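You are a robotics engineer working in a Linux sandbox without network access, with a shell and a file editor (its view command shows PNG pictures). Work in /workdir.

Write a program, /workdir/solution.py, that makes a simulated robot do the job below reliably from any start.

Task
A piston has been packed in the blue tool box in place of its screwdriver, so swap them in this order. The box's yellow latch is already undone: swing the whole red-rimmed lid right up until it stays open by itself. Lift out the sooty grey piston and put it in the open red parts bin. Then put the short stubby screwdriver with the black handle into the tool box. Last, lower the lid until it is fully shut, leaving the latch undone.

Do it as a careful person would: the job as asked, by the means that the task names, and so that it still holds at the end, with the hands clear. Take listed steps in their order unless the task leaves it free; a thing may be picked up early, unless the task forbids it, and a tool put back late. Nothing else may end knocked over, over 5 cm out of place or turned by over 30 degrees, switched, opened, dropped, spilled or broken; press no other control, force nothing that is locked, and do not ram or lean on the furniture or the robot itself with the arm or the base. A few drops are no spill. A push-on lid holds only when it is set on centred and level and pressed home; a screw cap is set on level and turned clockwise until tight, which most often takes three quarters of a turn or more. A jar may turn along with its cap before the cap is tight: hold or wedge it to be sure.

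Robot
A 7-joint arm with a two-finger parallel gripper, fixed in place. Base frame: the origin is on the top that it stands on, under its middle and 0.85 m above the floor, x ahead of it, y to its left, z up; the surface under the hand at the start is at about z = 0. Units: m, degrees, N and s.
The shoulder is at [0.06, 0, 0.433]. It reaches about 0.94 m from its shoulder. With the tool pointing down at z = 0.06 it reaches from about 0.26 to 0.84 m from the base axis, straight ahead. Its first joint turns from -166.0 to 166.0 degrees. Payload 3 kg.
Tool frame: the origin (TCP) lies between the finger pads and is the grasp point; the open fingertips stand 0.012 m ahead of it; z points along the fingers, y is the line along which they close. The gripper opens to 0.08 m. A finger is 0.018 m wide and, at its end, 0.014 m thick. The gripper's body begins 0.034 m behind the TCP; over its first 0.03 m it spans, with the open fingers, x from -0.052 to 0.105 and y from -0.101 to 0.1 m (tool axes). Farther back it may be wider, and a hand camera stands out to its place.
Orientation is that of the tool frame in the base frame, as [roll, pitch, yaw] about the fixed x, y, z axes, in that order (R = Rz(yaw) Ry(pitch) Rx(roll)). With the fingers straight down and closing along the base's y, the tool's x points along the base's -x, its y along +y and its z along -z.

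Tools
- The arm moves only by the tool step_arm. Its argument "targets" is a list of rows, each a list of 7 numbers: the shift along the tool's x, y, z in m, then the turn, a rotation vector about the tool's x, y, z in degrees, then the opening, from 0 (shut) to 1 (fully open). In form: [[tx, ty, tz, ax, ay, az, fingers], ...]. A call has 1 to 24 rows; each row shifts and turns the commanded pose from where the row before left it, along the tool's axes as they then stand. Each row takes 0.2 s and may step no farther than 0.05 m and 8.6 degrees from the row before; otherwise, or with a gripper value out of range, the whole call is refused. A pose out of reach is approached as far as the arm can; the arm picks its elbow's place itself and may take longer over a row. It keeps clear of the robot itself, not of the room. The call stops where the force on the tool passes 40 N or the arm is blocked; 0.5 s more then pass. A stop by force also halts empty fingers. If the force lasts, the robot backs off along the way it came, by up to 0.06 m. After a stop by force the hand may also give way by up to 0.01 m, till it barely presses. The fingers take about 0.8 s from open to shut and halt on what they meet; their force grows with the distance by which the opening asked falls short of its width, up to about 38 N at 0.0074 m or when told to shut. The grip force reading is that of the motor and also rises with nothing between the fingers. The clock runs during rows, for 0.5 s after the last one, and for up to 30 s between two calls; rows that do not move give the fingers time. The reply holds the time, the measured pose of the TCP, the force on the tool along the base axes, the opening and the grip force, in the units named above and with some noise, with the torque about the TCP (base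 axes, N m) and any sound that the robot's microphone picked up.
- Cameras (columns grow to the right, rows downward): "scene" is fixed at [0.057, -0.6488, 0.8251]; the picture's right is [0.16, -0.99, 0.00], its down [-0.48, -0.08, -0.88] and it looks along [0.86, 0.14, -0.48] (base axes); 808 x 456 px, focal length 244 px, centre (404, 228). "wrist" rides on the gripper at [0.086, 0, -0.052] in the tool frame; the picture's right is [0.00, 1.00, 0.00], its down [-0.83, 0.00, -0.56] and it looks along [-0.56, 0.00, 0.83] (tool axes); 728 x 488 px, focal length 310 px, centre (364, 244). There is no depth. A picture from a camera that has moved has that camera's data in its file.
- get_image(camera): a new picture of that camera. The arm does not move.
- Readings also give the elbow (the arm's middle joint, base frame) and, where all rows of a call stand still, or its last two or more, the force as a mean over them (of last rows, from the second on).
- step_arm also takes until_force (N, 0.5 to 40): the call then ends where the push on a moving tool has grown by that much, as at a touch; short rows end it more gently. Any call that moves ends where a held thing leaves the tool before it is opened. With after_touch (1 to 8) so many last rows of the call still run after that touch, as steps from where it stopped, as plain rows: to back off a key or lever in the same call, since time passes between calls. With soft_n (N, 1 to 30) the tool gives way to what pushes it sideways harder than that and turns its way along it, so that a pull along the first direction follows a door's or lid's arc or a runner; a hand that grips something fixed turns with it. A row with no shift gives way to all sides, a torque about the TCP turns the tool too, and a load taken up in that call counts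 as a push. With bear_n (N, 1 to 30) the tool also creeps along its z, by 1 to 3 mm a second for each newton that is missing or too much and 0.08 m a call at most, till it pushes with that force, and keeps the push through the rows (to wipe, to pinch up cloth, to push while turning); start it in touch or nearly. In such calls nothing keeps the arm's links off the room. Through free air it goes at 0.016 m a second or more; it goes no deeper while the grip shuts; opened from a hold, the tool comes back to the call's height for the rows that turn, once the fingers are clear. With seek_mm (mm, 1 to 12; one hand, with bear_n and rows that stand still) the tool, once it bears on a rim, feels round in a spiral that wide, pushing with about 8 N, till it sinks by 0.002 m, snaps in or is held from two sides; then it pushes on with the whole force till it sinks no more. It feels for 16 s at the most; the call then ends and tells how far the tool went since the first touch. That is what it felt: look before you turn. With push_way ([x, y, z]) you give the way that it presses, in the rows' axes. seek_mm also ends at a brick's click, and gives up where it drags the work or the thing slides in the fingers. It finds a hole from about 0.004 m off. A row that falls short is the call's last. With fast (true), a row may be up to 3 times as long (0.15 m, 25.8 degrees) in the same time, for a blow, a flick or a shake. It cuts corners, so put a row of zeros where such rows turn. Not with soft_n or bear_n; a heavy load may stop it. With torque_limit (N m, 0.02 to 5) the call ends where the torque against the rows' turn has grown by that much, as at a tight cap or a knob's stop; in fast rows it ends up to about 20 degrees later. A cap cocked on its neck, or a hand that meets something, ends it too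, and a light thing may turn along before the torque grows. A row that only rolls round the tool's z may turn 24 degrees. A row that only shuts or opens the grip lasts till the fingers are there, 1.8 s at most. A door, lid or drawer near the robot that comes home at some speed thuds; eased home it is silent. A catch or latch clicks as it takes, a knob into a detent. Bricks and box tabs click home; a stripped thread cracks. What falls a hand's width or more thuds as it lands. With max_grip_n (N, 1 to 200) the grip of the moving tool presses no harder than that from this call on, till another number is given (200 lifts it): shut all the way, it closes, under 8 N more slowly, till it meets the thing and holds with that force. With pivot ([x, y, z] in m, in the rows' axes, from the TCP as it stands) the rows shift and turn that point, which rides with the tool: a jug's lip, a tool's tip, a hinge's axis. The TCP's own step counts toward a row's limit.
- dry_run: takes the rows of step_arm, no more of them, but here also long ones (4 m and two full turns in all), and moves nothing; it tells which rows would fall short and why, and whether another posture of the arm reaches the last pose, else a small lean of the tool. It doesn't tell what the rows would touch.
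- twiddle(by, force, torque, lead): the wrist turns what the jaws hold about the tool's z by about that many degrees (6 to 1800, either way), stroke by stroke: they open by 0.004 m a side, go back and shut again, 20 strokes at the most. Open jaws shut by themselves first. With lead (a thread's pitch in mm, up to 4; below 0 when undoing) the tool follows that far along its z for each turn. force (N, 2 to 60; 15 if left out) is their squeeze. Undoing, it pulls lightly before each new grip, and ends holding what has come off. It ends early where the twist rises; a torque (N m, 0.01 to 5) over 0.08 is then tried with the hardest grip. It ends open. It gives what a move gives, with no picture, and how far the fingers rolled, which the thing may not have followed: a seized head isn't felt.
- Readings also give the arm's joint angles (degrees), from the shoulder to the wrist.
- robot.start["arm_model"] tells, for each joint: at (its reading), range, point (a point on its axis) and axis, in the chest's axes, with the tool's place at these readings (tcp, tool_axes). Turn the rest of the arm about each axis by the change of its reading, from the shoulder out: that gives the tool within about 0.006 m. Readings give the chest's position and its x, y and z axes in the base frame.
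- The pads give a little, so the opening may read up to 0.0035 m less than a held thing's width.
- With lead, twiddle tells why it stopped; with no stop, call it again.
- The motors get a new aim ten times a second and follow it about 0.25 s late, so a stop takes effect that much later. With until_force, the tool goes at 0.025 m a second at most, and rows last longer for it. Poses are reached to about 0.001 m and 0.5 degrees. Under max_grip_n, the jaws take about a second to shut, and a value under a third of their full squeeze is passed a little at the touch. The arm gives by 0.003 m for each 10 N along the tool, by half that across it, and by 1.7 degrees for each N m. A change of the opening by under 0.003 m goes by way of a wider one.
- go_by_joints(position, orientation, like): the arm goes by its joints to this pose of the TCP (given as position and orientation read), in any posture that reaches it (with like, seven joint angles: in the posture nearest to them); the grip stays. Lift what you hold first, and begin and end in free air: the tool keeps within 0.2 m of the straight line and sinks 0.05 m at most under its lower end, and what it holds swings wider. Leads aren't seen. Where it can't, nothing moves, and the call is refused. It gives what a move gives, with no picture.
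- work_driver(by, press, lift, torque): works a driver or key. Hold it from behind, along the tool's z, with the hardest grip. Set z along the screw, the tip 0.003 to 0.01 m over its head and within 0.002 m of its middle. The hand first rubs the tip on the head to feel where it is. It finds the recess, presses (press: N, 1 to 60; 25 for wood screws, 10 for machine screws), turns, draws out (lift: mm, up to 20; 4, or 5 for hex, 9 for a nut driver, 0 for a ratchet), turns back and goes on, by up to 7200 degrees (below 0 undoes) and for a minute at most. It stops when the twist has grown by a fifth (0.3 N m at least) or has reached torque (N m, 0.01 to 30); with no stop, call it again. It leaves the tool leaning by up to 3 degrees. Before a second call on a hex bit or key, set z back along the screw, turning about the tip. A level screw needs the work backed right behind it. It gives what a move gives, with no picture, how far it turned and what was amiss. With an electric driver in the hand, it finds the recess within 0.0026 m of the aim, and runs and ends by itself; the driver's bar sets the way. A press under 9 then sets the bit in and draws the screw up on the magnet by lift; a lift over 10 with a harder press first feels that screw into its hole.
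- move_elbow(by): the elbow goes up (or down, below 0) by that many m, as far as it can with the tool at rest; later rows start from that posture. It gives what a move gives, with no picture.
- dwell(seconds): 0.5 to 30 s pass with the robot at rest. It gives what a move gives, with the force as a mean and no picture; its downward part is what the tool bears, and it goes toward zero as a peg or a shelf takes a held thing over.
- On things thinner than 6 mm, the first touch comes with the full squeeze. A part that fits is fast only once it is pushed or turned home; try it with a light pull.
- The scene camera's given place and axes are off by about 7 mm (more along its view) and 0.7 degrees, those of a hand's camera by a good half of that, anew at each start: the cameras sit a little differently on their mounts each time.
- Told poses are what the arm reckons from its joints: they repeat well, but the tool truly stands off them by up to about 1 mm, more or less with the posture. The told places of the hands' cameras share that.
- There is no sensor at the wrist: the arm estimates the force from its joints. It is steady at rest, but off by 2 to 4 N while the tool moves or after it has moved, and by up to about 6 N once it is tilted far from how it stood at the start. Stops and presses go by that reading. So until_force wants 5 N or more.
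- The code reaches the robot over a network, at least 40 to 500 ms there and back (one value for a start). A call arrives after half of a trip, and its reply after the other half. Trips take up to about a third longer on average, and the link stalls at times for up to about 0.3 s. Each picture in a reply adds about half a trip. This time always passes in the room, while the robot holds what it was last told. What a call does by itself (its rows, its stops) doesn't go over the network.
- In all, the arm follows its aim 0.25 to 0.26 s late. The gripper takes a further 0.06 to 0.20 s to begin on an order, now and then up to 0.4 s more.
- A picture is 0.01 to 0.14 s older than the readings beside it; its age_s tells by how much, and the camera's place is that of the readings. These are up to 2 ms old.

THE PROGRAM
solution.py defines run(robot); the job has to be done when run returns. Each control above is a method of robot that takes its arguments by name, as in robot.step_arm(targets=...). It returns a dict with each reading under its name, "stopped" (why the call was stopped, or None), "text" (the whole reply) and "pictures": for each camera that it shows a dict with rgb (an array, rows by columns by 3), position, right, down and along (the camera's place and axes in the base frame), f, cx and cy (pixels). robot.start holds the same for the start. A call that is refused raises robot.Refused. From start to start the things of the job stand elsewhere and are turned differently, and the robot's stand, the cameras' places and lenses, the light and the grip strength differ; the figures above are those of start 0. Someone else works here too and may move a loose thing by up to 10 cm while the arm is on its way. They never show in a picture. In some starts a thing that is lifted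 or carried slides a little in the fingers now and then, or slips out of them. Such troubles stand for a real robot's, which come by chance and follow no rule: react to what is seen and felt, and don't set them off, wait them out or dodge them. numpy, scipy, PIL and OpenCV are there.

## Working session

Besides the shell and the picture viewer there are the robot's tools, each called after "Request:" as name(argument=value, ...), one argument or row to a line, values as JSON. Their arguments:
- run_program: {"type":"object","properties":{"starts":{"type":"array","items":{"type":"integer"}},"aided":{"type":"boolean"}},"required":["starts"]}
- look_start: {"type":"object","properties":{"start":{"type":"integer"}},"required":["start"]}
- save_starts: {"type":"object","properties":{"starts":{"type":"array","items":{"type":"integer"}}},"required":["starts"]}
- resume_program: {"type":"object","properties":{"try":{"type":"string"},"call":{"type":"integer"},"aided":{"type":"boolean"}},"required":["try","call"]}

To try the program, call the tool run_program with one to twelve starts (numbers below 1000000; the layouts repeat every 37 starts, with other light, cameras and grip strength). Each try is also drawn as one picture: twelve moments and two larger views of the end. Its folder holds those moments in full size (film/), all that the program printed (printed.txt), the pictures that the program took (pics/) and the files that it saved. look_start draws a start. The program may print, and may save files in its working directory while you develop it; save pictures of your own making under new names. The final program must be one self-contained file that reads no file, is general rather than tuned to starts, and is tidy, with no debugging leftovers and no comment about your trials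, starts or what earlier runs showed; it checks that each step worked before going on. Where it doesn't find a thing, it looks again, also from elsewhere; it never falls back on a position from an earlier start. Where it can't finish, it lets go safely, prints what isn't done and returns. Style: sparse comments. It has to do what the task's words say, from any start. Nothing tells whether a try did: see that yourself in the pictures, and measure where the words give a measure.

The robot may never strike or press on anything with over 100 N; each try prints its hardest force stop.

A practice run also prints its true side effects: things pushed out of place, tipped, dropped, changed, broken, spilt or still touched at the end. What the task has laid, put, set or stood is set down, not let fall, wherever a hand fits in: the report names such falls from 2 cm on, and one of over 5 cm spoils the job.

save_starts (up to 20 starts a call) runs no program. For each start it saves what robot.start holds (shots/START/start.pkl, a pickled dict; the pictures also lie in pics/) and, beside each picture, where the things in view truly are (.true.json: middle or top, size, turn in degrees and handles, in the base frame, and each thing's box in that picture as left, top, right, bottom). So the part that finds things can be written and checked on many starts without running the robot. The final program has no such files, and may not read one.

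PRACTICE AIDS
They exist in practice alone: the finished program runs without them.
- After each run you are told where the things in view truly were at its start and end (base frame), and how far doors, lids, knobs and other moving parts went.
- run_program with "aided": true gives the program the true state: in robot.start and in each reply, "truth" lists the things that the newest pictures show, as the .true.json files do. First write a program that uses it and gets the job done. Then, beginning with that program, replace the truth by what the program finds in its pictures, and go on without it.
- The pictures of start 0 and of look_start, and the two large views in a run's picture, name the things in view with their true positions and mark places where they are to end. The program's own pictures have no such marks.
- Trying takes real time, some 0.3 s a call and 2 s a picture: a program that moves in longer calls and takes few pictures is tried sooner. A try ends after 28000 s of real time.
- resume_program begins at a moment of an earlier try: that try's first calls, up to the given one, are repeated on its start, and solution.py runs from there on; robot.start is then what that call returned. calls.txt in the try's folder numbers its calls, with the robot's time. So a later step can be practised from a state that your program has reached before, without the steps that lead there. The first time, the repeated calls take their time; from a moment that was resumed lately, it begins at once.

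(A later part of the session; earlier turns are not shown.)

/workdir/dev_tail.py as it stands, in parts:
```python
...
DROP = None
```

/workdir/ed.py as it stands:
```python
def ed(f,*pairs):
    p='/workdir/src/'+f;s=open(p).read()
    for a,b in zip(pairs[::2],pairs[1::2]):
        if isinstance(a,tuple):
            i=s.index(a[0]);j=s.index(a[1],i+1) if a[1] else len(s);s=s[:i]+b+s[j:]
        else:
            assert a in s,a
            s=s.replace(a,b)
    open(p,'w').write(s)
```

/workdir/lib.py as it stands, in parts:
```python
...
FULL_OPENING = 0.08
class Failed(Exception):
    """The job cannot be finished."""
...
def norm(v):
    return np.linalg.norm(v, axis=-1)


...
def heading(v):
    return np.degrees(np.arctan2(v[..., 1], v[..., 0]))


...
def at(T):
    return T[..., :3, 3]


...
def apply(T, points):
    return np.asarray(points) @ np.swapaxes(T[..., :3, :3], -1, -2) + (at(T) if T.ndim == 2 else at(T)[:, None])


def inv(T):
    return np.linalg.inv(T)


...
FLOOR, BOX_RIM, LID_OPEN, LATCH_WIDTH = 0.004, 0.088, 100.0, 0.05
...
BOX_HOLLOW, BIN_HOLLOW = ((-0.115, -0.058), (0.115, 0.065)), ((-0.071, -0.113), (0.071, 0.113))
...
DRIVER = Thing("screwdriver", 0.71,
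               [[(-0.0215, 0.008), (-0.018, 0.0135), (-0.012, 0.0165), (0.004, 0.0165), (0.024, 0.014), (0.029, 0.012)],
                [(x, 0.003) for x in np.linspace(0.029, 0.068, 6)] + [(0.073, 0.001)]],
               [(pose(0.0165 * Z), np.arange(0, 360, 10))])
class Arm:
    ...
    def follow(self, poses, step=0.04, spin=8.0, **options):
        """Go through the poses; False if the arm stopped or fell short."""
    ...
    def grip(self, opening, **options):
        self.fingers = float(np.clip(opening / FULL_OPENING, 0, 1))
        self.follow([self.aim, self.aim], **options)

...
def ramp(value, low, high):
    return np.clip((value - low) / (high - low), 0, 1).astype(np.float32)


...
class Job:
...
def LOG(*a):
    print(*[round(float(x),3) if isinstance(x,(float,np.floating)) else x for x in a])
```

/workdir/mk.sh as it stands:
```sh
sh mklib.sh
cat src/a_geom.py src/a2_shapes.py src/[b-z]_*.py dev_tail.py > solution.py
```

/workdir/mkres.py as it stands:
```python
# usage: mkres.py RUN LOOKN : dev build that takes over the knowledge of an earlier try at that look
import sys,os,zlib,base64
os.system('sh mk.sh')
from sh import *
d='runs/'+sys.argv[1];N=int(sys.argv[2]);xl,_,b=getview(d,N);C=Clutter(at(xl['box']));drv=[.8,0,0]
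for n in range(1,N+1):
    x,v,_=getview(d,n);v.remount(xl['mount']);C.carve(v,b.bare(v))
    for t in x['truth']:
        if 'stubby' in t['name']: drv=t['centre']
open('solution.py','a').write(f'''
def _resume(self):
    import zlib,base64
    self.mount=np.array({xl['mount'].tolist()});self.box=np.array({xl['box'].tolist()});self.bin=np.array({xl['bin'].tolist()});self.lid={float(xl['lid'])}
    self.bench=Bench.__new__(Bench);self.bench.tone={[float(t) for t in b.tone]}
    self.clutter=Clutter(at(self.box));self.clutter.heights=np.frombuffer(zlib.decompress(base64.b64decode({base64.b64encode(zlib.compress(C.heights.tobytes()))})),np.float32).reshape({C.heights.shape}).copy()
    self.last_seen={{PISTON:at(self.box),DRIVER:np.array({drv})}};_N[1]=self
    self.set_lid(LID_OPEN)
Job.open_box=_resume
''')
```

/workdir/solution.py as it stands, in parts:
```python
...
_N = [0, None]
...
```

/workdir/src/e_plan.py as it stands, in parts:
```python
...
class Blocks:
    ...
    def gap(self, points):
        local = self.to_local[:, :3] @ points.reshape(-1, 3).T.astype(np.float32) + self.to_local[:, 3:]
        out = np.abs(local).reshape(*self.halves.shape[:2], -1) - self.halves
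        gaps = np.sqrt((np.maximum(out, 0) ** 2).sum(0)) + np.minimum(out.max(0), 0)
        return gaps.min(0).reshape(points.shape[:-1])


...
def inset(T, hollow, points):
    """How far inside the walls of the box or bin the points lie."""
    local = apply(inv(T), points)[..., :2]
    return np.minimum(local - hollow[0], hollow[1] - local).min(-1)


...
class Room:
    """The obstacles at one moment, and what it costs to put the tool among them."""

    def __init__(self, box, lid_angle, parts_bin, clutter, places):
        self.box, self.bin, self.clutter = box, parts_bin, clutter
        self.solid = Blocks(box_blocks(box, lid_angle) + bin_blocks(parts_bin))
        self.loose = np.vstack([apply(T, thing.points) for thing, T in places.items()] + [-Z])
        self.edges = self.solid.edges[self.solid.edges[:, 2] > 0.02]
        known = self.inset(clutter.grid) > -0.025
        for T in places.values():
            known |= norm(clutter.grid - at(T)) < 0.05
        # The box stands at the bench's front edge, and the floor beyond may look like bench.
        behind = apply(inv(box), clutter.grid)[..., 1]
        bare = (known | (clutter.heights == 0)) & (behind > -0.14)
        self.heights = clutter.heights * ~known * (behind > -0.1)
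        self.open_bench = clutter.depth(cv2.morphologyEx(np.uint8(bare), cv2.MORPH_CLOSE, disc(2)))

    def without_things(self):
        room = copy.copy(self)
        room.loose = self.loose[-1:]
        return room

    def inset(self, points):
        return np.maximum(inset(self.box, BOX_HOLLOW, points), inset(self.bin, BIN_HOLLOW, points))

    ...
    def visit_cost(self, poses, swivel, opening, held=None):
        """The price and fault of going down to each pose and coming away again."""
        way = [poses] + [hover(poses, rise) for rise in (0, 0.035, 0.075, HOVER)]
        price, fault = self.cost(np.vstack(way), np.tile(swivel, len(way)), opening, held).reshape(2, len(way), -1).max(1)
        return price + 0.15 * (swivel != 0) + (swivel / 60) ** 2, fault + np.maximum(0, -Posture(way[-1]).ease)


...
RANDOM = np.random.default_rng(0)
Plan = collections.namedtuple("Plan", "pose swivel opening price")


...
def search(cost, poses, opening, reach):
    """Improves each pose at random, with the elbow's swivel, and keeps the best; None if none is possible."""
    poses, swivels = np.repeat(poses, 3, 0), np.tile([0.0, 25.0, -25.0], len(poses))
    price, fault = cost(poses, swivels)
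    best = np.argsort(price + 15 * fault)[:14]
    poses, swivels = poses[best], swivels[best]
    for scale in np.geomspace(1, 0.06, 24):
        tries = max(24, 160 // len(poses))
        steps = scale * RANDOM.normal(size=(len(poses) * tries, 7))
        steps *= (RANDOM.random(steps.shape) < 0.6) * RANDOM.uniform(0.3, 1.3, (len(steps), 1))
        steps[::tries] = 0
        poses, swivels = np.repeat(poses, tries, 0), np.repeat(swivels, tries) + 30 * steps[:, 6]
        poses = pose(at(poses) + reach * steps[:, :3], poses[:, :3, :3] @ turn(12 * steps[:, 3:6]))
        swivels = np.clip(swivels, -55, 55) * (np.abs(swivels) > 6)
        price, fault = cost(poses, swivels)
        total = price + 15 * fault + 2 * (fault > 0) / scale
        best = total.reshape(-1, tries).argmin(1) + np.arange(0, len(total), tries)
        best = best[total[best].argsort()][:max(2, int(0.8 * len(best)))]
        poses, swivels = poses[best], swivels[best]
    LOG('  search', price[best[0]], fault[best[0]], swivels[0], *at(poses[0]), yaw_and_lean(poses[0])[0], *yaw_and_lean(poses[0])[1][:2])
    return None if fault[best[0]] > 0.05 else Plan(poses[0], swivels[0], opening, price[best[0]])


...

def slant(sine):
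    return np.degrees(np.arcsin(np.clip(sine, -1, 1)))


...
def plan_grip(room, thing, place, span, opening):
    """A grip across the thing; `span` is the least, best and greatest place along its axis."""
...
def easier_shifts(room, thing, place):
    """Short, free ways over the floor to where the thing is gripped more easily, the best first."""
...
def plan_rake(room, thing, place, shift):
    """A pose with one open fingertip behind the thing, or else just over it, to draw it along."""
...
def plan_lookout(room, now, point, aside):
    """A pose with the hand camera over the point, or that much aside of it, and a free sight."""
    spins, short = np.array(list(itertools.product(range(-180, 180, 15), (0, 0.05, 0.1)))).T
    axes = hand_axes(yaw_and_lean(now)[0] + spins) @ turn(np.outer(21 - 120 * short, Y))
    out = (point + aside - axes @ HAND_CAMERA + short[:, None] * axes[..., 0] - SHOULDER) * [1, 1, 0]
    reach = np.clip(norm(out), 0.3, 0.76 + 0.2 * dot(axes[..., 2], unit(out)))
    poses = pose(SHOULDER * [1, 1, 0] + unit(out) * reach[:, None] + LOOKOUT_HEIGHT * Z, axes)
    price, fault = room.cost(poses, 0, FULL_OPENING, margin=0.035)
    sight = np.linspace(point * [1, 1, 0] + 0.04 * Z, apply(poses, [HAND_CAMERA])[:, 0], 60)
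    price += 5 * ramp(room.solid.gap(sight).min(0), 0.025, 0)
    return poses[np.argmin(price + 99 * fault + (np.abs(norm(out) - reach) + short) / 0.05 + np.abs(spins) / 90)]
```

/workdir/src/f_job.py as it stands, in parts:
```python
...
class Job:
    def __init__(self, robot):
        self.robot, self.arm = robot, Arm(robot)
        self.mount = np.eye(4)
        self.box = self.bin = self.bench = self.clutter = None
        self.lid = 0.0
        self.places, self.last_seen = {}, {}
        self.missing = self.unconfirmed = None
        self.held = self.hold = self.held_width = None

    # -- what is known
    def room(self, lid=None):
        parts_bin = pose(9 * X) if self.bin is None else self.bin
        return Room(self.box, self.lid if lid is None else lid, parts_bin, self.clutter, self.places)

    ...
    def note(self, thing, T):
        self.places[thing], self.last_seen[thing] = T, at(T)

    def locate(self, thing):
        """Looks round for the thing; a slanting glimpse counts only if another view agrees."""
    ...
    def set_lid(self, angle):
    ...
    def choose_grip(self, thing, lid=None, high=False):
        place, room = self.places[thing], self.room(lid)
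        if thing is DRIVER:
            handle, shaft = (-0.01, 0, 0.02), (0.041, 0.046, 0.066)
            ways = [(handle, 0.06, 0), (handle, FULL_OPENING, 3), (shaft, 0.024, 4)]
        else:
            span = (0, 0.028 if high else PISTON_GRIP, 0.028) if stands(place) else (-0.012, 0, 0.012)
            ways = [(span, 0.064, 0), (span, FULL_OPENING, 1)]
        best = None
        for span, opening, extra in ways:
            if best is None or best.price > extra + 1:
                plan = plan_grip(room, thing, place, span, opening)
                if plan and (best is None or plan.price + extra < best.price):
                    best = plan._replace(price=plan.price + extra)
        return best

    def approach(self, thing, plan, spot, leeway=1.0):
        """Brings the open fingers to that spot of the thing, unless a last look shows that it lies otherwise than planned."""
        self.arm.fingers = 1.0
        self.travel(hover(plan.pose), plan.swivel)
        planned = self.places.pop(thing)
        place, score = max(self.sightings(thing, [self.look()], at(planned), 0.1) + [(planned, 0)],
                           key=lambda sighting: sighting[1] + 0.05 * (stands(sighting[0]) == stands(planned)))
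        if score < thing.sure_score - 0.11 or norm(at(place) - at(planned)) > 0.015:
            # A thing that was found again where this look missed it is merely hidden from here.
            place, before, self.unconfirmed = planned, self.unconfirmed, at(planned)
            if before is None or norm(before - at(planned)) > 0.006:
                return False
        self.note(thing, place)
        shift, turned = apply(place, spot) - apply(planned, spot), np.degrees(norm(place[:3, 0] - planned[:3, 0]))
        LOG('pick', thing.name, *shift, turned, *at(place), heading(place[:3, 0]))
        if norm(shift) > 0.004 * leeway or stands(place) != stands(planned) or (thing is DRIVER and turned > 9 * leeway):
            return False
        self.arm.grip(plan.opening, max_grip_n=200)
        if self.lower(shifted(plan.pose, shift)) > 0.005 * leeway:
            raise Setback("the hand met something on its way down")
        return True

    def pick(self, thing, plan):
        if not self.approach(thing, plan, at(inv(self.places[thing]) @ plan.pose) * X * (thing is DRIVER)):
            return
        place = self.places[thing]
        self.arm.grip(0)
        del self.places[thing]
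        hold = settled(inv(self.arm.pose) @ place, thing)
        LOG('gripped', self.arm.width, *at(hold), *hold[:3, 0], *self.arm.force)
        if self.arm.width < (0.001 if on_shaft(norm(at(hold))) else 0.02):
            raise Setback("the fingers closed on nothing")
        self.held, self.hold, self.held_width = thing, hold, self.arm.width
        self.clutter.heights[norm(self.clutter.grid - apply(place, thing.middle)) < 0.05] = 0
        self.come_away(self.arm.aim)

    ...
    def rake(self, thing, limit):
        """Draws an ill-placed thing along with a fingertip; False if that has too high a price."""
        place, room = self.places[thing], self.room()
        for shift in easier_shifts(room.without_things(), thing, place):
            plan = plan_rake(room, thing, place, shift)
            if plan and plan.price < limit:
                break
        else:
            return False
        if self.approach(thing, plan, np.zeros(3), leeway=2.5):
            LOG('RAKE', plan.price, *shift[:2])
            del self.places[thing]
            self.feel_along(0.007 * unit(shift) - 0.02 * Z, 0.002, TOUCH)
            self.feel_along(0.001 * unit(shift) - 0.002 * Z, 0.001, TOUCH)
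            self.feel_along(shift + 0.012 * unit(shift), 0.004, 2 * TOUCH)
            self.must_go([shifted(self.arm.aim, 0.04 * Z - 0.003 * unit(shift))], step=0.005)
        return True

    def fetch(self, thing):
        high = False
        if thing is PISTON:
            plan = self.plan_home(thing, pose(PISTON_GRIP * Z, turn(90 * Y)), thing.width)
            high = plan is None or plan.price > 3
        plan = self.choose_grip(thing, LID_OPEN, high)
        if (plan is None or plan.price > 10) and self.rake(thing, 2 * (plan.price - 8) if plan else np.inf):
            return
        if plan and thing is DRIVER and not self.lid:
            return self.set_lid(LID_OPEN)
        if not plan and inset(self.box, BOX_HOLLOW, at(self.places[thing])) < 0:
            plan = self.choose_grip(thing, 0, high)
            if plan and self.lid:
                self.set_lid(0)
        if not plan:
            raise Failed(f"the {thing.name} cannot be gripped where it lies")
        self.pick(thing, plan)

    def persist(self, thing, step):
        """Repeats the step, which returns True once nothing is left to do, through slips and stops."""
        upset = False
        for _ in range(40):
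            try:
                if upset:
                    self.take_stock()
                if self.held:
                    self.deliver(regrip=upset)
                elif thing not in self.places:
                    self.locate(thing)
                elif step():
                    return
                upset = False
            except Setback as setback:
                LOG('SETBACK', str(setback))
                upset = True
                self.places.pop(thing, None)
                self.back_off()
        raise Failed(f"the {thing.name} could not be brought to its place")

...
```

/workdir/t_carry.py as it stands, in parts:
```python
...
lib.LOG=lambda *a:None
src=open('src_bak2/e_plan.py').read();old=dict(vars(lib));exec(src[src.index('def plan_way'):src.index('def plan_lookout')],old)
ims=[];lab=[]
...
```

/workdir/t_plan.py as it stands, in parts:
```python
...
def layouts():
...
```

Request:
resume_program(
  try="049_start255",
  call=55,
  aided=true,
)

```text
start 255: the program ran to its end; ended at 261 s after 58 calls; force stops 0; side effects: none; picture: runs/057_start255/film.png
truly, at the start (base frame, m): tool box lid middle [0.45, 0.004, 0.096], turned to -0.0 degrees (shut 0.0, open 100.0); parts bin top [0.62, 0.27, 0.004], turned 0.0 degrees; stubby screwdriver middle [0.798, 0.223, 0.017], turned -158.0 degrees; clear organiser cover middle [0.451, 0.004, 0.118], turned to -0.0 degrees (shut 0.0, open 85.0); right red clip middle [0.524, -0.066, 0.104], turned to -0.0 degrees (shut 0.0, open 80.0); left red clip middle [0.474, -0.066, 0.104], turned to -0.0 degrees (shut 0.0, open 80.0); open grease tin middle [0.49, 0.16, 0.018], turned 0.0 degrees; measuring jug middle [0.37, 0.3, 0.073], turned 20.0 degrees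; lid middle [0.49, 0.51, 0.216], turned 10.0 degrees; parts bin middle [0.62, 0.27, 0.063], turned 0.0 degrees; lid middle [0.78, 0.41, 0.236], turned 10.0 degrees; yellow latch middle [0.429, -0.093, 0.102], turned to 79.8 degrees (shut 0.0, open 80.0); blue tool box middle [0.45, 0.0, 0.044], turned 0.0 degrees; new air filter middle [0.35, 0.15, 0.027], turned 4.0 degrees
truly, at the end (base frame, m): tool box lid middle [0.453, 0.092, 0.156], turned to 100.0 degrees (shut 0.0, open 100.0); sooty piston middle [0.565, 0.131, 0.02], turned 72.0 degrees; parts bin top [0.62, 0.271, 0.004], turned 0.0 degrees; stubby screwdriver middle [0.798, 0.223, 0.017], turned -158.0 degrees; right red clip middle [0.527, 0.111, 0.222], turned to -0.0 degrees (shut 0.0, open 80.0); left red clip middle [0.477, 0.112, 0.222], turned to -0.0 degrees (shut 0.0, open 80.0); yellow latch middle [0.432, 0.115, 0.25], turned to 80.0 degrees (shut 0.0, open 80.0); clear organiser cover middle [0.454, 0.114, 0.152], turned to 0.4 degrees (shut 0.0, open 85.0); parts bin middle [0.62, 0.271, 0.063], turned 0.0 degrees; open grease tin middle [0.49, 0.16, 0.018], turned 0.0 degrees; lid middle [0.78, 0.41, 0.236], turned 10.0 degrees; lid middle [0.49, 0.51, 0.216], turned 10.0 degrees; measuring jug middle [0.37, 0.3, 0.073], turned 20.0 degrees; new air filter middle [0.35, 0.15, 0.027], turned 4.0 degrees; cleaner bottle middle [0.78, 0.41, 0.122], turned 10.0 degrees; motor oil bottle middle [0.49, 0.51, 0.112], turned 10.0 degrees
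truly, parts that move: tool box lid turns from 0 (shut) to 100 (open) degrees: -0 at the start, -0 to 100 on the way, 100 at the end; clear organiser cover turns from 0 (shut) to 85 (open) degrees: -0 at the start, -0 to 0.4 on the way, 0.4 at the end; right red clip turns from 0 (shut) to 80 (open) degrees: -0 at the start, -0 to -0 on the way, -0 at the end; left red clip turns from 0 (shut) to 80 (open) degrees: -0 at the start, -0 to -0 on the way, -0 at the end; yellow latch turns from 0 (shut) to 80 (open) degrees: 79.8 at the start, 79.8 to 80 on the way, 80 at the end; degreaser bottle trigger turns from 0 (shut) to 20 (open) degrees: -0 at the start, -0 to -0 on the way, -0 at the end; kitchen scale tare button slides from 0 (shut) to 2 (open) mm: -0 at the start, -0 to -0 on the way, -0 at the end; bottom right small-parts cabinet drawer slides from 0 (shut) to 125 (open) mm: 0 at the start, 0 to 0 on the way, 0 at the end
Stopped because the piston cannot be gripped where it lies. Not done: put the piston into the parts bin; put the screwdriver into the tool box; shut the lid.
```

```bash
cd /workdir && cat > ev.sh <<'E'
grep -E "pick|RAKE|SETBACK|gripped|truth sooty|truth stubby|ASIDE|DROP| box " runs/$1/log.txt | awk '$2=="box"{if($7!=l)print $1,"lid",$7;l=$7;next} $2!="truth" || $5$6!=p[$3] {print} $2=="truth"{p[$3]=$5$6}' | cut -c1-100 | head -${2:-50}
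E
sh ev.sh 057_start255
```

```text
131    truth sooty piston [0.565, 0.131, 0.02] 72.0 90
131    truth stubby screwdriver [0.822, 0.233, 0.016] -158.0 0
131 lid 100.0
```

```bash
cd /workdir && grep -vE "truth|  way|elbow|drift" runs/057_start255/log.txt | cut -c1-120 | tail -22
```

```text
202   grey piston 0.1968 0.1701 0.0200 -179.1 0.53 | 0.1004 0.2183 0.0200 -7.2 0.45 | 0.1103 0.0829 0.0200 92.4 0.44 |
206 look 19 0.5473 -0.0090 0.3036 29.9
206   grey piston 0.1964 0.1554 0.0200 91.8 0.62 | 0.2039 0.1577 0.0235 -26.7 0.52 | 0.6588 0.1701 0.0240 136.2 0.47 |
210 look 20 0.6927 0.2859 0.3044 60.2
210   grey piston 0.8119 0.2337 0.0235 3.0 0.68 | 0.5599 0.1224 0.0200 -15.9 0.67 | 0.5655 0.1254 0.0235 -33.3 0.64 |
214 look 21 0.6298 0.1355 0.3040 60.1
214   grey piston 0.5711 0.1373 0.0200 66.0 0.33 | 0.5706 0.1265 0.0235 -0.3000 0.23 |
218 look 22 0.8084 0.2378 0.3039 135.0
218   grey piston 0.8213 0.2315 0.0235 27.3 0.68 | 0.8195 0.2337 0.0200 15.9 0.65 |
221 look 23 0.7707 -0.0014 0.3041 134.9
221   grey piston 0.5638 0.1316 0.0200 163.5 0.69 | 0.5577 0.1337 0.0235 33.3 0.60 | 0.9290 -0.1565 0.0200 4.8 0.46 |
225 look 24 0.7337 0.1998 0.3037 134.8
225   grey piston 0.5485 0.1340 0.0200 -15.0 0.64 | 0.8174 0.2302 0.0235 -33.3 0.64 | 0.8168 0.2327 0.0200 18.6 0.61 |
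229 look 25 0.5538 0.2223 0.3043 134.8
229   grey piston 0.5662 0.1309 0.0200 -17.7 0.73 | 0.5700 0.1313 0.0235 -24.3 0.69 | 0.8095 0.2317 0.0235 -12.3 0.64 |
229   search 0.7030 0.0000 0.0000 0.5877 0.2480 0.0413 4.7 -5.6 19.0
229   search 17.8 4.0 26.7 0.5717 0.1449 0.0320 85.9 -51.4 20.5
229   search 15.7 3.8 27.3 0.5692 0.1357 0.0255 71.9 -51.3 21.6
229   search 45.6 2.5 -48.5 0.5661 0.1872 0.0498 8.8 -7.1 31.0
229   search 49.0 2.5 -54.2 0.5625 0.1854 0.0472 10.9 -14.1 29.0
229   search 19.5 0.5370 -23.0 0.5696 0.1287 0.0411 -93.1 2.2 19.1
229   search 17.8 0.2142 -0.0000 0.5769 0.1314 0.0383 -92.5 5.3 19.2
```

```bash
cd /workdir && cat > e.py <<'E'
from ed import ed
ed('e_plan.py', 'Plan = collections.namedtuple("Plan", "pose swivel opening price")\n',
'''

class Plan(collections.namedtuple("Plan", "pose swivel opening price fault")):
    """True if it is possible without touching anything."""

    def __bool__(self):
        return bool(self.fault <= 0.05)

    def rank(self):
        return not self, self.price + 15 * self.fault
''',
"and keeps the best; None if none is possible.", "and keeps the best.",
"    return None if fault[best[0]] > 0.05 else Plan(poses[0], swivels[0], opening, price[best[0]])", "    return Plan(poses[0], swivels[0], opening, price[best[0]], fault[best[0]])",
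("    best = None\n    for plan in plans:", "def slant"), '''    tried = []
    for plan in plans:
        tried.append(plan)
        if plan and plan.price < enough:
            break
    return min(tried, key=Plan.rank)


''',
"price += 5 * ramp(room.solid.gap(sight).min(0), 0.025, 0)", "price += 20 * ramp(room.solid.gap(sight), 0.025, 0).mean(0)")
ed('f_job.py', ("        best = None\n        for span, opening, extra", "    def approach"), '''        plans = []
        for span, opening, extra in ways:
            if not any(plan and plan.price < extra + 1 for plan in plans):
                plan = plan_grip(room, thing, place, span, opening)
                plans.append(plan._replace(price=plan.price + extra))
        return min(plans, key=Plan.rank)

''',
("            high = plan is None or", "    def persist"), '''            high = not plan or plan.price > 3
        lid = LID_OPEN if thing is DRIVER else self.lid
        plan = self.choose_grip(thing, lid, high)
        if (not plan or plan.price > 10) and self.rake(thing, 2 * (plan.price - 8) if plan else np.inf):
            return
        if not plan and lid and inset(self.box, BOX_HOLLOW, at(self.places[thing])) < 0:
            with_lid_shut = self.choose_grip(thing, 0, high)
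            if with_lid_shut or with_lid_shut.fault < plan.fault - 0.5:
                plan, lid = with_lid_shut, 0
        # As a last resort the hand may graze something, since it goes down by feel.
        if plan.fault > 1:
            raise Failed(f"the {thing.name} cannot be gripped where it lies")
        if lid != self.lid:
            self.set_lid(lid)
        self.pick(thing, plan)

''')
E
python e.py; grep -n "is None" src/f_job.py; python mkres.py 049_start255 10
```

```text
23:        parts_bin = pose(9 * X) if self.bin is None else self.bin
24:        return Room(self.box, self.lid if lid is None else lid, parts_bin, self.clutter, self.places)
124:            if box is None:
137:        return None if self.box is None else views
155:        self.see_bin(apply(self.box, TOUR[1]) if guess is None else at(guess))
177:            found = find_shut_box(view) if opened is None else opened
200:            if was is None or norm(at(T) - at(was)) > 0.25 or room.wall_between(at(T), at(was)):
294:            if before is None or norm(before - at(planned)) > 0.006:
```

Request:
resume_program(
  try="049_start255",
  call=55,
  aided=true,
)

```text
start 255: the program ran to its end; ended at 1371 s after 436 calls; force stops 1, the hardest at 40 N; side effects: none; picture: runs/058_start255/film.png
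truly, at the start (base frame, m): tool box lid middle [0.45, 0.004, 0.096], turned to -0.0 degrees (shut 0.0, open 100.0); parts bin top [0.62, 0.27, 0.004], turned 0.0 degrees; stubby screwdriver middle [0.798, 0.223, 0.017], turned -158.0 degrees; clear organiser cover middle [0.451, 0.004, 0.118], turned to -0.0 degrees (shut 0.0, open 85.0); right red clip middle [0.524, -0.066, 0.104], turned to -0.0 degrees (shut 0.0, open 80.0); left red clip middle [0.474, -0.066, 0.104], turned to -0.0 degrees (shut 0.0, open 80.0); open grease tin middle [0.49, 0.16, 0.018], turned 0.0 degrees; measuring jug middle [0.37, 0.3, 0.073], turned 20.0 degrees; lid middle [0.49, 0.51, 0.216], turned 10.0 degrees; parts bin middle [0.62, 0.27, 0.063], turned 0.0 degrees; lid middle [0.78, 0.41, 0.236], turned 10.0 degrees; yellow latch middle [0.429, -0.093, 0.102], turned to 79.8 degrees (shut 0.0, open 80.0); blue tool box middle [0.45, 0.0, 0.044], turned 0.0 degrees; new air filter middle [0.35, 0.15, 0.027], turned 4.0 degrees
truly, at the end (base frame, m): tool box lid middle [0.453, 0.003, 0.096], turned to -0.0 degrees (shut 0.0, open 100.0); sooty piston middle [0.592, 0.238, 0.024], turned -179.0 degrees; parts bin top [0.62, 0.271, 0.004], turned 0.0 degrees; stubby screwdriver middle [0.798, 0.223, 0.017], turned -158.0 degrees; lid middle [0.78, 0.41, 0.236], turned 10.0 degrees; parts bin middle [0.62, 0.271, 0.063], turned 0.0 degrees; cleaner bottle middle [0.78, 0.41, 0.122], turned 10.0 degrees; lid middle [0.49, 0.51, 0.216], turned 10.0 degrees; open grease tin middle [0.499, 0.156, 0.018], turned 6.0 degrees; clear organiser cover middle [0.454, 0.003, 0.118], turned to -0.0 degrees (shut 0.0, open 85.0); measuring jug middle [0.369, 0.3, 0.073], turned 19.0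 degrees; motor oil bottle middle [0.49, 0.51, 0.112], turned 10.0 degrees; funnel middle [0.63, 0.51, 0.063], turned 0.0 degrees; right red clip middle [0.526, -0.067, 0.104], turned to -0.0 degrees (shut 0.0, open 80.0); left red clip middle [0.476, -0.067, 0.104], turned to -0.0 degrees (shut 0.0, open 80.0); blue tool box middle [0.453, -0.001, 0.044], turned -1.0 degrees
truly, parts that move: tool box lid turns from 0 (shut) to 100 (open) degrees: -0 at the start, -0 to 100 on the way, -0 at the end; clear organiser cover turns from 0 (shut) to 85 (open) degrees: -0 at the start, -0 to 0.4 on the way, -0 at the end; right red clip turns from 0 (shut) to 80 (open) degrees: -0 at the start, -0 to -0 on the way, -0 at the end; left red clip turns from 0 (shut) to 80 (open) degrees: -0 at the start, -0 to -0 on the way, -0 at the end; yellow latch turns from 0 (shut) to 80 (open) degrees: 79.8 at the start, 76.6 to 80 on the way, 79.4 at the end; degreaser bottle trigger turns from 0 (shut) to 20 (open) degrees: -0 at the start, -0 to -0 on the way, -0 at the end; kitchen scale tare button slides from 0 (shut) to 2 (open) mm: -0 at the start, -0 to -0 on the way, -0 at the end
Stopped because the piston could not be brought to its place. Not done: put the piston into the parts bin; put the screwdriver into the tool box; shut the lid.
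```

```bash
cd /workdir && sh ev.sh 058_start255
```

```text
130    truth sooty piston [0.565, 0.131, 0.02] 72.0 90
130    truth stubby screwdriver [0.822, 0.233, 0.016] -158.0 0
130 lid 100.0
274 lid 0.0000
282 pick piston -0.0001 -0.0002 0.0000 0.6000 0.5654 0.1302 0.0200 162.9
294 gripped 0.0000 0.0002 0.0000 0.0282 0.0000 -1.0000 0.0000 0.4000 -0.4000 5.7
294 SETBACK the fingers closed on nothing
300    truth sooty piston [0.544, 0.131, 0.02] -99.0 90
377 pick piston 0.0000 0.0000 0.0000 0.0000 0.5453 0.1313 0.0200 -7.8
384 SETBACK the hand met something on its way down
440 pick piston 0.0000 0.0000 0.0000 0.0000 0.5453 0.1309 0.0200 -8.1
448 SETBACK the hand met something on its way down
501 pick piston 0.0000 0.0000 0.0000 0.0000 0.5446 0.1310 0.0200 173.1
508 SETBACK the hand met something on its way down
560 pick piston 0.0000 0.0000 0.0000 0.0000 0.5449 0.1306 0.0200 -7.2
568 SETBACK the hand met something on its way down
627 pick piston 0.0010 -0.0000 0.0000 0.9000 0.5460 0.1310 0.0200 173.4
632 SETBACK the hand met something on its way down
681 pick piston 0.0000 0.0000 0.0000 0.0000 0.5450 0.1308 0.0200 -7.8
689 SETBACK the hand met something on its way down
746 pick piston 0.0000 0.0000 0.0000 0.0000 0.5453 0.1308 0.0200 -7.8
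753 SETBACK the hand met something on its way down
806 pick piston 0.0000 0.0000 0.0000 0.0000 0.5450 0.1306 0.0200 -7.5
815 SETBACK the hand met something on its way down
882 pick piston 0.0000 0.0000 0.0000 0.0000 0.5447 0.1302 0.0200 -6.9
890 SETBACK the hand met something on its way down
949 pick piston 0.0000 0.0000 0.0000 0.0000 0.5455 0.1313 0.0200 172.5
958 SETBACK the hand met something on its way down
1011 pick piston 0.0000 0.0000 0.0000 0.0000 0.5450 0.1309 0.0200 -7.2
1020 SETBACK the hand met something on its way down
1077 pick piston 0.0000 0.0000 0.0000 0.0000 0.5450 0.1312 0.0200 -7.5
1084 SETBACK the hand met something on its way down
1132 pick piston -0.0017 -0.0064 0.0000 34.0 0.5436 0.1244 0.0200 27.3
1141 SETBACK the hand met something on its way down
1188 pick piston 0.0000 0.0000 0.0000 0.0000 0.5449 0.1307 0.0200 -7.2
1197 RAKE 1.6 0.0900 -0.0200
1217    truth sooty piston [0.554, 0.128, 0.02] -104.0 90
1278 pick piston 0.0000 0.0000 0.0000 0.0000 0.5537 0.1280 0.0200 168.0
1286 RAKE 1.7 0.0800 -0.0200
1302    truth sooty piston [0.583, 0.122, 0.02] -103.0 90
1320 pick piston -0.0005 0.0003 0.0000 1.5 0.5832 0.1220 0.0200 168.0
1332 gripped 0.0494 -0.0030 -0.0000 0.0112 -0.0000 -1.0 -0.0000 -0.3000 -2.8 5.7
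1348    truth sooty piston [0.585, 0.243, 0.163] -132.0 95
1368    truth sooty piston [0.592, 0.238, 0.024] -179.0 90
```

```bash
cd /workdir && cat > e.py <<'E'
from ed import ed
ed('e_plan.py', """clutter, places):
        self.box, self.bin, self.clutter = box, parts_bin, clutter
""", """clutter, places, shunned=()):
        self.box, self.bin, self.clutter, self.shunned = box, parts_bin, clutter, shunned
""",
"""        return price + 0.15 * (swivel != 0)""", """        for T in self.shunned:
            price += 8 * ramp(norm(apply(poses - T, [0.04 * Y, -0.04 * Y])).max(1), 0.035, 0.015)
        return price + 0.15 * (swivel != 0)""")
ed('f_job.py', "        self.missing = self.unconfirmed = None\n", "        self.missing = self.unconfirmed = None\n        self.tried = []\n",
"parts_bin, self.clutter, self.places)", "parts_bin, self.clutter, self.places, shunned)",
"        return Room(self.box, self.lid if", "        shunned = [T for _, T in self.tried]\n        return Room(self.box, self.lid if",
"        self.places[thing], self.last_seen[thing] = T, at(T)\n", "        self.places[thing], self.last_seen[thing] = T, at(T)\n        self.tried = [(place, hand) for place, hand in self.tried if norm(place - at(T)) < 0.02]\n",
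"        self.arm.grip(plan.opening, max_grip_n=200)\n", "        self.tried.append((at(place), plan.pose))\n        self.arm.grip(plan.opening, max_grip_n=200)\n",
"        self.held, self.hold, self.held_width = thing, hold, self.arm.width\n", "        self.held, self.hold, self.held_width, self.tried = thing, hold, self.arm.width, []\n",
("        for shift in easier_shifts(", "        if self.approach(thing, plan, np.zeros"), '''        plan = shift = None
        for option in easier_shifts(room.without_things(), thing, place):
            found = plan_rake(room, thing, place, option)
            if found and found.price < limit:
                plan, shift, limit = found, option, found.price - 7
            if limit < 1:
                break
        if not plan:
            return False
''', "for _ in range(40):", "for _ in range(60):")
E
python e.py; python mkres.py 049_start255 10; grep -B12 -A3 -m1 "passed\|40 N" runs/058_start255/log.txt | grep -vE "chest|grip_|torque" | cut -c1-160
```

```text
position: [0.5749, 0.127, 0.0501]
orientation: [-159.4, 0.0, 87.4]
wrist_force: [0.4, -0.4, 5.7]
mean force: [0.36, -1.19, 4.71]
joint angles: [14.4, 46.5, -1.7, 109.3, 9.6, 44.5, 97.6]
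elbow: [0.338, 0.069, 0.5909]
joints allow a turn about the tool's z of: [50.0, -350.0]
stops so far: 1, the hardest at 40 N
stopped in row 1: the force on the tool passed its limit at 40 N (the readings are from after the stop); the commanded pose is now the measured one 0.0011 0.001
294 gripped 0.0000 0.0002 0.0000 0.0282 0.0000 -1.0000 0.0000 0.4000 -0.4000 5.7
294 SETBACK the fingers closed on nothing
```

Request:
resume_program(
  try="049_start255",
  call=55,
  aided=true,
)

```text
start 255: the program ran to its end; ended at 265 s after 53 calls; force stops 0; side effects: none; picture: runs/059_start255/film.png
truly, at the start (base frame, m): tool box lid middle [0.45, 0.004, 0.096], turned to -0.0 degrees (shut 0.0, open 100.0); parts bin top [0.62, 0.27, 0.004], turned 0.0 degrees; stubby screwdriver middle [0.798, 0.223, 0.017], turned -158.0 degrees; clear organiser cover middle [0.451, 0.004, 0.118], turned to -0.0 degrees (shut 0.0, open 85.0); right red clip middle [0.524, -0.066, 0.104], turned to -0.0 degrees (shut 0.0, open 80.0); left red clip middle [0.474, -0.066, 0.104], turned to -0.0 degrees (shut 0.0, open 80.0); open grease tin middle [0.49, 0.16, 0.018], turned 0.0 degrees; measuring jug middle [0.37, 0.3, 0.073], turned 20.0 degrees; lid middle [0.49, 0.51, 0.216], turned 10.0 degrees; parts bin middle [0.62, 0.27, 0.063], turned 0.0 degrees; lid middle [0.78, 0.41, 0.236], turned 10.0 degrees; yellow latch middle [0.429, -0.093, 0.102], turned to 79.8 degrees (shut 0.0, open 80.0); blue tool box middle [0.45, 0.0, 0.044], turned 0.0 degrees; new air filter middle [0.35, 0.15, 0.027], turned 4.0 degrees
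truly, at the end (base frame, m): tool box lid middle [0.453, 0.092, 0.156], turned to 100.0 degrees (shut 0.0, open 100.0); sooty piston middle [0.565, 0.131, 0.02], turned 72.0 degrees; parts bin top [0.62, 0.271, 0.004], turned 0.0 degrees; stubby screwdriver middle [0.798, 0.223, 0.017], turned -158.0 degrees; blue tool box top [0.452, 0.004, 0.004], turned -1.0 degrees; right red clip middle [0.527, 0.111, 0.222], turned to -0.0 degrees (shut 0.0, open 80.0); left red clip middle [0.477, 0.112, 0.222], turned to -0.0 degrees (shut 0.0, open 80.0); yellow latch middle [0.432, 0.115, 0.25], turned to 80.0 degrees (shut 0.0, open 80.0); clear organiser cover middle [0.454, 0.114, 0.152], turned to 0.4 degrees (shut 0.0, open 85.0); open grease tin middle [0.49, 0.16, 0.018], turned 0.0 degrees; blue tool box middle [0.452, 0.0, 0.044], turned -1.0 degrees; parts bin middle [0.62, 0.271, 0.063], turned 0.0 degrees; lid middle [0.78, 0.41, 0.236], turned 10.0 degrees; new air filter middle [0.35, 0.15, 0.027], turned 4.0 degrees; measuring jug middle [0.37, 0.3, 0.073], turned 20.0 degrees; cleaner bottle middle [0.78, 0.41, 0.122], turned 10.0 degrees
truly, parts that move: tool box lid turns from 0 (shut) to 100 (open) degrees: -0 at the start, -0 to 100 on the way, 100 at the end; clear organiser cover turns from 0 (shut) to 85 (open) degrees: -0 at the start, -0 to 0.4 on the way, 0.4 at the end; right red clip turns from 0 (shut) to 80 (open) degrees: -0 at the start, -0 to -0 on the way, -0 at the end; left red clip turns from 0 (shut) to 80 (open) degrees: -0 at the start, -0 to -0 on the way, -0 at the end; yellow latch turns from 0 (shut) to 80 (open) degrees: 79.8 at the start, 79.8 to 80 on the way, 80 at the end; degreaser bottle trigger turns from 0 (shut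) to 20 (open) degrees: -0 at the start, -0 to -0 on the way, -0 at the end; kitchen scale tare button slides from 0 (shut) to 2 (open) mm: -0 at the start, -0 to -0 on the way, -0 at the end; bottom right small-parts cabinet drawer slides from 0 (shut) to 125 (open) mm: 0 at the start, 0 to 0 on the way, 0 at the end
Stopped because the piston cannot be gripped where it lies. Not done: put the piston into the parts bin; put the screwdriver into the tool box; shut the lid.
```

```bash
cd /workdir && sh ev.sh 059_start255 30
```

```text
130    truth sooty piston [0.565, 0.131, 0.02] 72.0 90
130    truth stubby screwdriver [0.822, 0.233, 0.016] -158.0 0
130 lid 100.0
```

```bash
cd /workdir && grep -vE "truth|  way|elbow|drift" runs/059_start255/log.txt | cut -c1-120 | tail -10; cat > e.py <<'E'
from ed import ed
ed('f_job.py', """    def fetch(self, thing):
""", """    def fetch(self, thing):
        if len(self.tried) > 8:
            raise Failed(f"the {thing.name} cannot be gripped where it lies")
""",
("            if with_lid_shut or", "    def persist"), '''            if with_lid_shut or plan.fault > min(1, with_lid_shut.fault + 0.5):
                plan, lid = with_lid_shut, 0
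        if lid != self.lid:
            self.set_lid(lid)
        # As a last resort the hand may graze something, since it goes down by feel.
        if plan.fault <= 1:
            self.pick(thing, plan)
        else:
            self.tried.append((at(self.places.pop(thing)), plan.pose))

''')
E
python e.py; python mkres.py 049_start255 10
```

```text
227 look 19 0.6929 0.2859 0.3031 60.1
227   grey piston 0.8119 0.2335 0.0235 8.7 0.69 | 0.5601 0.1230 0.0200 -17.7 0.66 | 0.5653 0.1249 0.0235 -27.3 0.65 |
233 look 20 0.6214 0.0770 0.3038 165.2
233   grey piston 0.5530 0.1337 0.0200 153.3 0.63 | 0.5653 0.1308 0.0235 -11.7 0.61 | 0.5504 0.1341 0.0235 24.3 0.38 |
233   search 0.7195 0.0000 0.0000 0.5883 0.2425 0.0414 6.1 -4.8 18.1
233   search 28.2 5.2 0.0000 0.5675 0.1368 0.0453 87.4 -41.2 22.7
233   search 19.2 4.3 0.0000 0.5556 0.1437 0.0249 50.5 -46.5 27.3
233   search 13.2 2.2 13.0 0.5446 0.2167 0.0525 141.3 -46.2 -62.3
233   search 22.5 1.2 -0.0000 0.5577 0.1303 0.0435 -98.6 4.2 16.7
233   search 18.4 1.2 0.0000 0.5575 0.1307 0.0457 -96.3 4.0 13.8
```

Request:
resume_program(
  try="049_start255",
  call=55,
  aided=true,
)

```text
start 255: the program ran to its end; ended at 466 s after 143 calls; force stops 0; side effects: none; picture: runs/060_start255/film.png
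truly, at the start (base frame, m): tool box lid middle [0.45, 0.004, 0.096], turned to -0.0 degrees (shut 0.0, open 100.0); parts bin top [0.62, 0.27, 0.004], turned 0.0 degrees; stubby screwdriver middle [0.798, 0.223, 0.017], turned -158.0 degrees; clear organiser cover middle [0.451, 0.004, 0.118], turned to -0.0 degrees (shut 0.0, open 85.0); right red clip middle [0.524, -0.066, 0.104], turned to -0.0 degrees (shut 0.0, open 80.0); left red clip middle [0.474, -0.066, 0.104], turned to -0.0 degrees (shut 0.0, open 80.0); open grease tin middle [0.49, 0.16, 0.018], turned 0.0 degrees; measuring jug middle [0.37, 0.3, 0.073], turned 20.0 degrees; lid middle [0.49, 0.51, 0.216], turned 10.0 degrees; parts bin middle [0.62, 0.27, 0.063], turned 0.0 degrees; lid middle [0.78, 0.41, 0.236], turned 10.0 degrees; yellow latch middle [0.429, -0.093, 0.102], turned to 79.8 degrees (shut 0.0, open 80.0); blue tool box middle [0.45, 0.0, 0.044], turned 0.0 degrees; new air filter middle [0.35, 0.15, 0.027], turned 4.0 degrees
truly, at the end (base frame, m): tool box lid middle [0.456, 0.005, 0.096], turned to -0.0 degrees (shut 0.0, open 100.0); sooty piston middle [0.598, 0.233, 0.024], turned 179.0 degrees; parts bin top [0.62, 0.271, 0.004], turned 0.0 degrees; clear organiser cover middle [0.458, 0.005, 0.118], turned to -0.0 degrees (shut 0.0, open 85.0); left red clip middle [0.48, -0.065, 0.104], turned to 0.0 degrees (shut 0.0, open 80.0); yellow latch middle [0.434, -0.091, 0.102], turned to 79.6 degrees (shut 0.0, open 80.0); right red clip middle [0.53, -0.065, 0.104], turned to 0.0 degrees (shut 0.0, open 80.0); blue tool box middle [0.456, 0.002, 0.044], turned -1.0 degrees; open grease tin middle [0.49, 0.16, 0.018], turned 0.0 degrees; new air filter middle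 [0.35, 0.15, 0.027], turned 4.0 degrees; measuring jug middle [0.37, 0.3, 0.073], turned 20.0 degrees; new spark plug middle [0.18, 0.16, 0.044], turned 0.0 degrees; parts bin middle [0.62, 0.271, 0.063], turned 0.0 degrees; spark plug stand middle [0.18, 0.16, 0.011], turned 0.0 degrees
truly, parts that move: tool box lid turns from 0 (shut) to 100 (open) degrees: -0 at the start, -0 to 100 on the way, -0 at the end; clear organiser cover turns from 0 (shut) to 85 (open) degrees: -0 at the start, -0 to 0.4 on the way, -0 at the end; right red clip turns from 0 (shut) to 80 (open) degrees: -0 at the start, -0 to -0 on the way, 0 at the end; left red clip turns from 0 (shut) to 80 (open) degrees: -0 at the start, -0 to -0 on the way, 0 at the end; yellow latch turns from 0 (shut) to 80 (open) degrees: 79.8 at the start, 77.5 to 80 on the way, 79.6 at the end; degreaser bottle trigger turns from 0 (shut) to 20 (open) degrees: -0 at the start, -0 to -0 on the way, -0 at the end; kitchen scale tare button slides from 0 (shut) to 2 (open) mm: -0 at the start, -0 to -0 on the way, -0 at the end
```

```bash
cd /workdir && sh ev.sh 060_start255 30
```

```text
131    truth sooty piston [0.565, 0.131, 0.02] 72.0 90
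131    truth stubby screwdriver [0.822, 0.233, 0.016] -158.0 0
131 lid 100.0
257 lid 0.0000
268 pick piston -0.0020 -0.0007 0.0000 114.6 0.5652 0.1305 0.0200 162.9
280 gripped 0.0482 0.0002 0.0000 0.0216 0.0000 -1.0000 0.0000 -0.6000 -0.4000 1.6
299    truth sooty piston [0.597, 0.233, 0.158] 148.0 76
324    truth sooty piston [0.598, 0.233, 0.024] 179.0 90
370 lid 100.0
376 pick screwdriver 0.0010 0.0007 0.0000 0.6000 0.8245 0.2317 0.0165 -159.4
388 gripped 0.0348 0.0004 -0.0000 0.0009 -0.9842 0.0000 -0.1771 -0.7000 0.3000 -0.3000
411    truth stubby screwdriver [0.456, -0.013, 0.158] 82.0 5
430    truth stubby screwdriver [0.455, -0.017, 0.02] 82.0 0
466    truth stubby screwdriver [0.456, -0.017, 0.02] 82.0 0
466 lid 0.0000
```

```bash
cd /workdir && rm -rf src_bak5; cp -r src src_bak5
cat > drop_tail.py <<'E'

_go, _travel, _state = Job.go, Job.travel, dict(done=set(), left=None)
_plan_carry = plan_carry
def plan_carry(*a):
    way = _plan_carry(*a)
    job = _N[1]
    if job.held not in _state['done']:
        rng = np.random.default_rng(int(job.arm.reply['clock'] * 10))
        _state['left'] = int(rng.integers(0, max(1, len(way) - 5)))
    return way
def _drop(self, poses, **o):
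    if self.held and o.get('step') == 0.026 and _state['left'] is not None:
        k = _state['left']
        if k < len(poses):
            _state['left'] = None; _state['done'].add(self.held)
            if k: _go(self, poses[:k], **o)
            self.arm.fingers = (self.arm.width + 0.006) / FULL_OPENING
            self.arm.follow(poses[k:], **o); LOG('DROP', self.held.name, *at(poses[k]))
            self.arm.grip(0)
            return _go(self, [self.arm.aim])
        _state['left'] -= len(poses)
    return _go(self, poses, **o)
Job.go = _drop
E
sh mk.sh; cat drop_tail.py >> solution.py; cat sm.py; python - <<'E'
from t_plan import layouts
from lib import *
L=layouts()
for k,v in (L.items() if isinstance(L,dict) else enumerate(L)):
    box,bn,sd=v[:3]
    print(k,'box%.2f'%at(box)[0],'bin',np.round(at(inv(box)@bn)[:2],2).tolist(),int(heading(bn[:3,0])),'sd',np.round(at(inv(box)@sd)[:2],2).tolist(),end=' | ')
E
```

```text
import sys,glob,re,numpy as np
for d in sorted(sum([glob.glob('runs/'+a+'*') for a in sys.argv[1:]],[]),key=lambda d:(d[:8],int(d.split('start')[1]))):
    L=[l.split() for l in open(d+'/log.txt')];out=[];tr={};n=0;last=None;low=1;second=0
    for l in L:
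        if len(l)<2: continue
        k=l[1]
        if k=='look': tr={};n=l[2]
        if k=='truth':
            s=' '.join(l);tr[l[3]]=np.array(eval(re.search(r'\[.*\]',s).group())+[float(l[-2])])
        if k=='search': last=l
        if k=='grey':
            sc=[float(l[i-1]) for i,x in enumerate(l) if x=='|']
            if 0 and (not sc or sc[0]<.63): out.append('%s?%s@%s'%(l[2][0],sc[:1],n))
        if k=='way' and float(l[2])>12: out.append('way%s@%s'%(l[2],n))
        if k=='pick':
            v=np.array(l[3:],float);t=tr.get(l[2])
            out.append('pick-%s@%s'%(l[2][0],n)+('(moved %.0f %.0f°)'%(np.hypot(*v[:2])*1000,v[3]) if np.hypot(*v[:2])>.004 or v[3]>5 else '')+('' if t is None else '[%.1f %.1f %.0f]'%(*(v[4:6]-t[:2])*1000,((v[7]-t[3]+180)%360-180)*(l[2][0]=='s'))))
        if k=='lowered':
            v=np.array(l[2:],float)
            if np.linalg.norm(v[:3])>.0025: out.append('short(%.0f %.0f %.0f F%.0f %.0f %.0f)'%(*v[:3]*1000,*v[3:]))
        if k=='gripped': out.append('w%.1f'%(float(l[2])*1000))
        if k=='put': out.append('put%s(%.0f %.0f %.1f)'%(l[2][1:4],float(l[3])*1000,float(l[4])*1000,float(l[6])))
        if k=='STOP': out.append('STOP@%s:'%l[0]+' '.join(l[2:])[:70])
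        if k=='SETBACK': out.append('SETBACK:'+' '.join(l[2:6]))
        if k.isupper() and k not in('STOP','SETBACK') and len(k)>3: out.append(' '.join(l[1:]))
        if k=='elbow' and l[2]=='refused': out.append('elbowrefused')
    print(d[5:],' '.join(out),open(d+'/printed.txt').read()[-400:].strip())
0 box0.45 bin [0.3, 0.26] -87 sd [0.44, 0.11] | 1 box0.55 bin [0.26, 0.22] -73 sd [0.27, -0.01] | 2 box0.60 bin [0.17, 0.27] 0 sd [0.22, 0.06] | Traceback (most recent call last):
  File "<stdin>", line 6, in <module>
ValueError: matmul: Input operand 1 does not have enough dimensions (has 0, gufunc core with signature (n?,k),(k,m?)->(n?,m?) requires 1)
```

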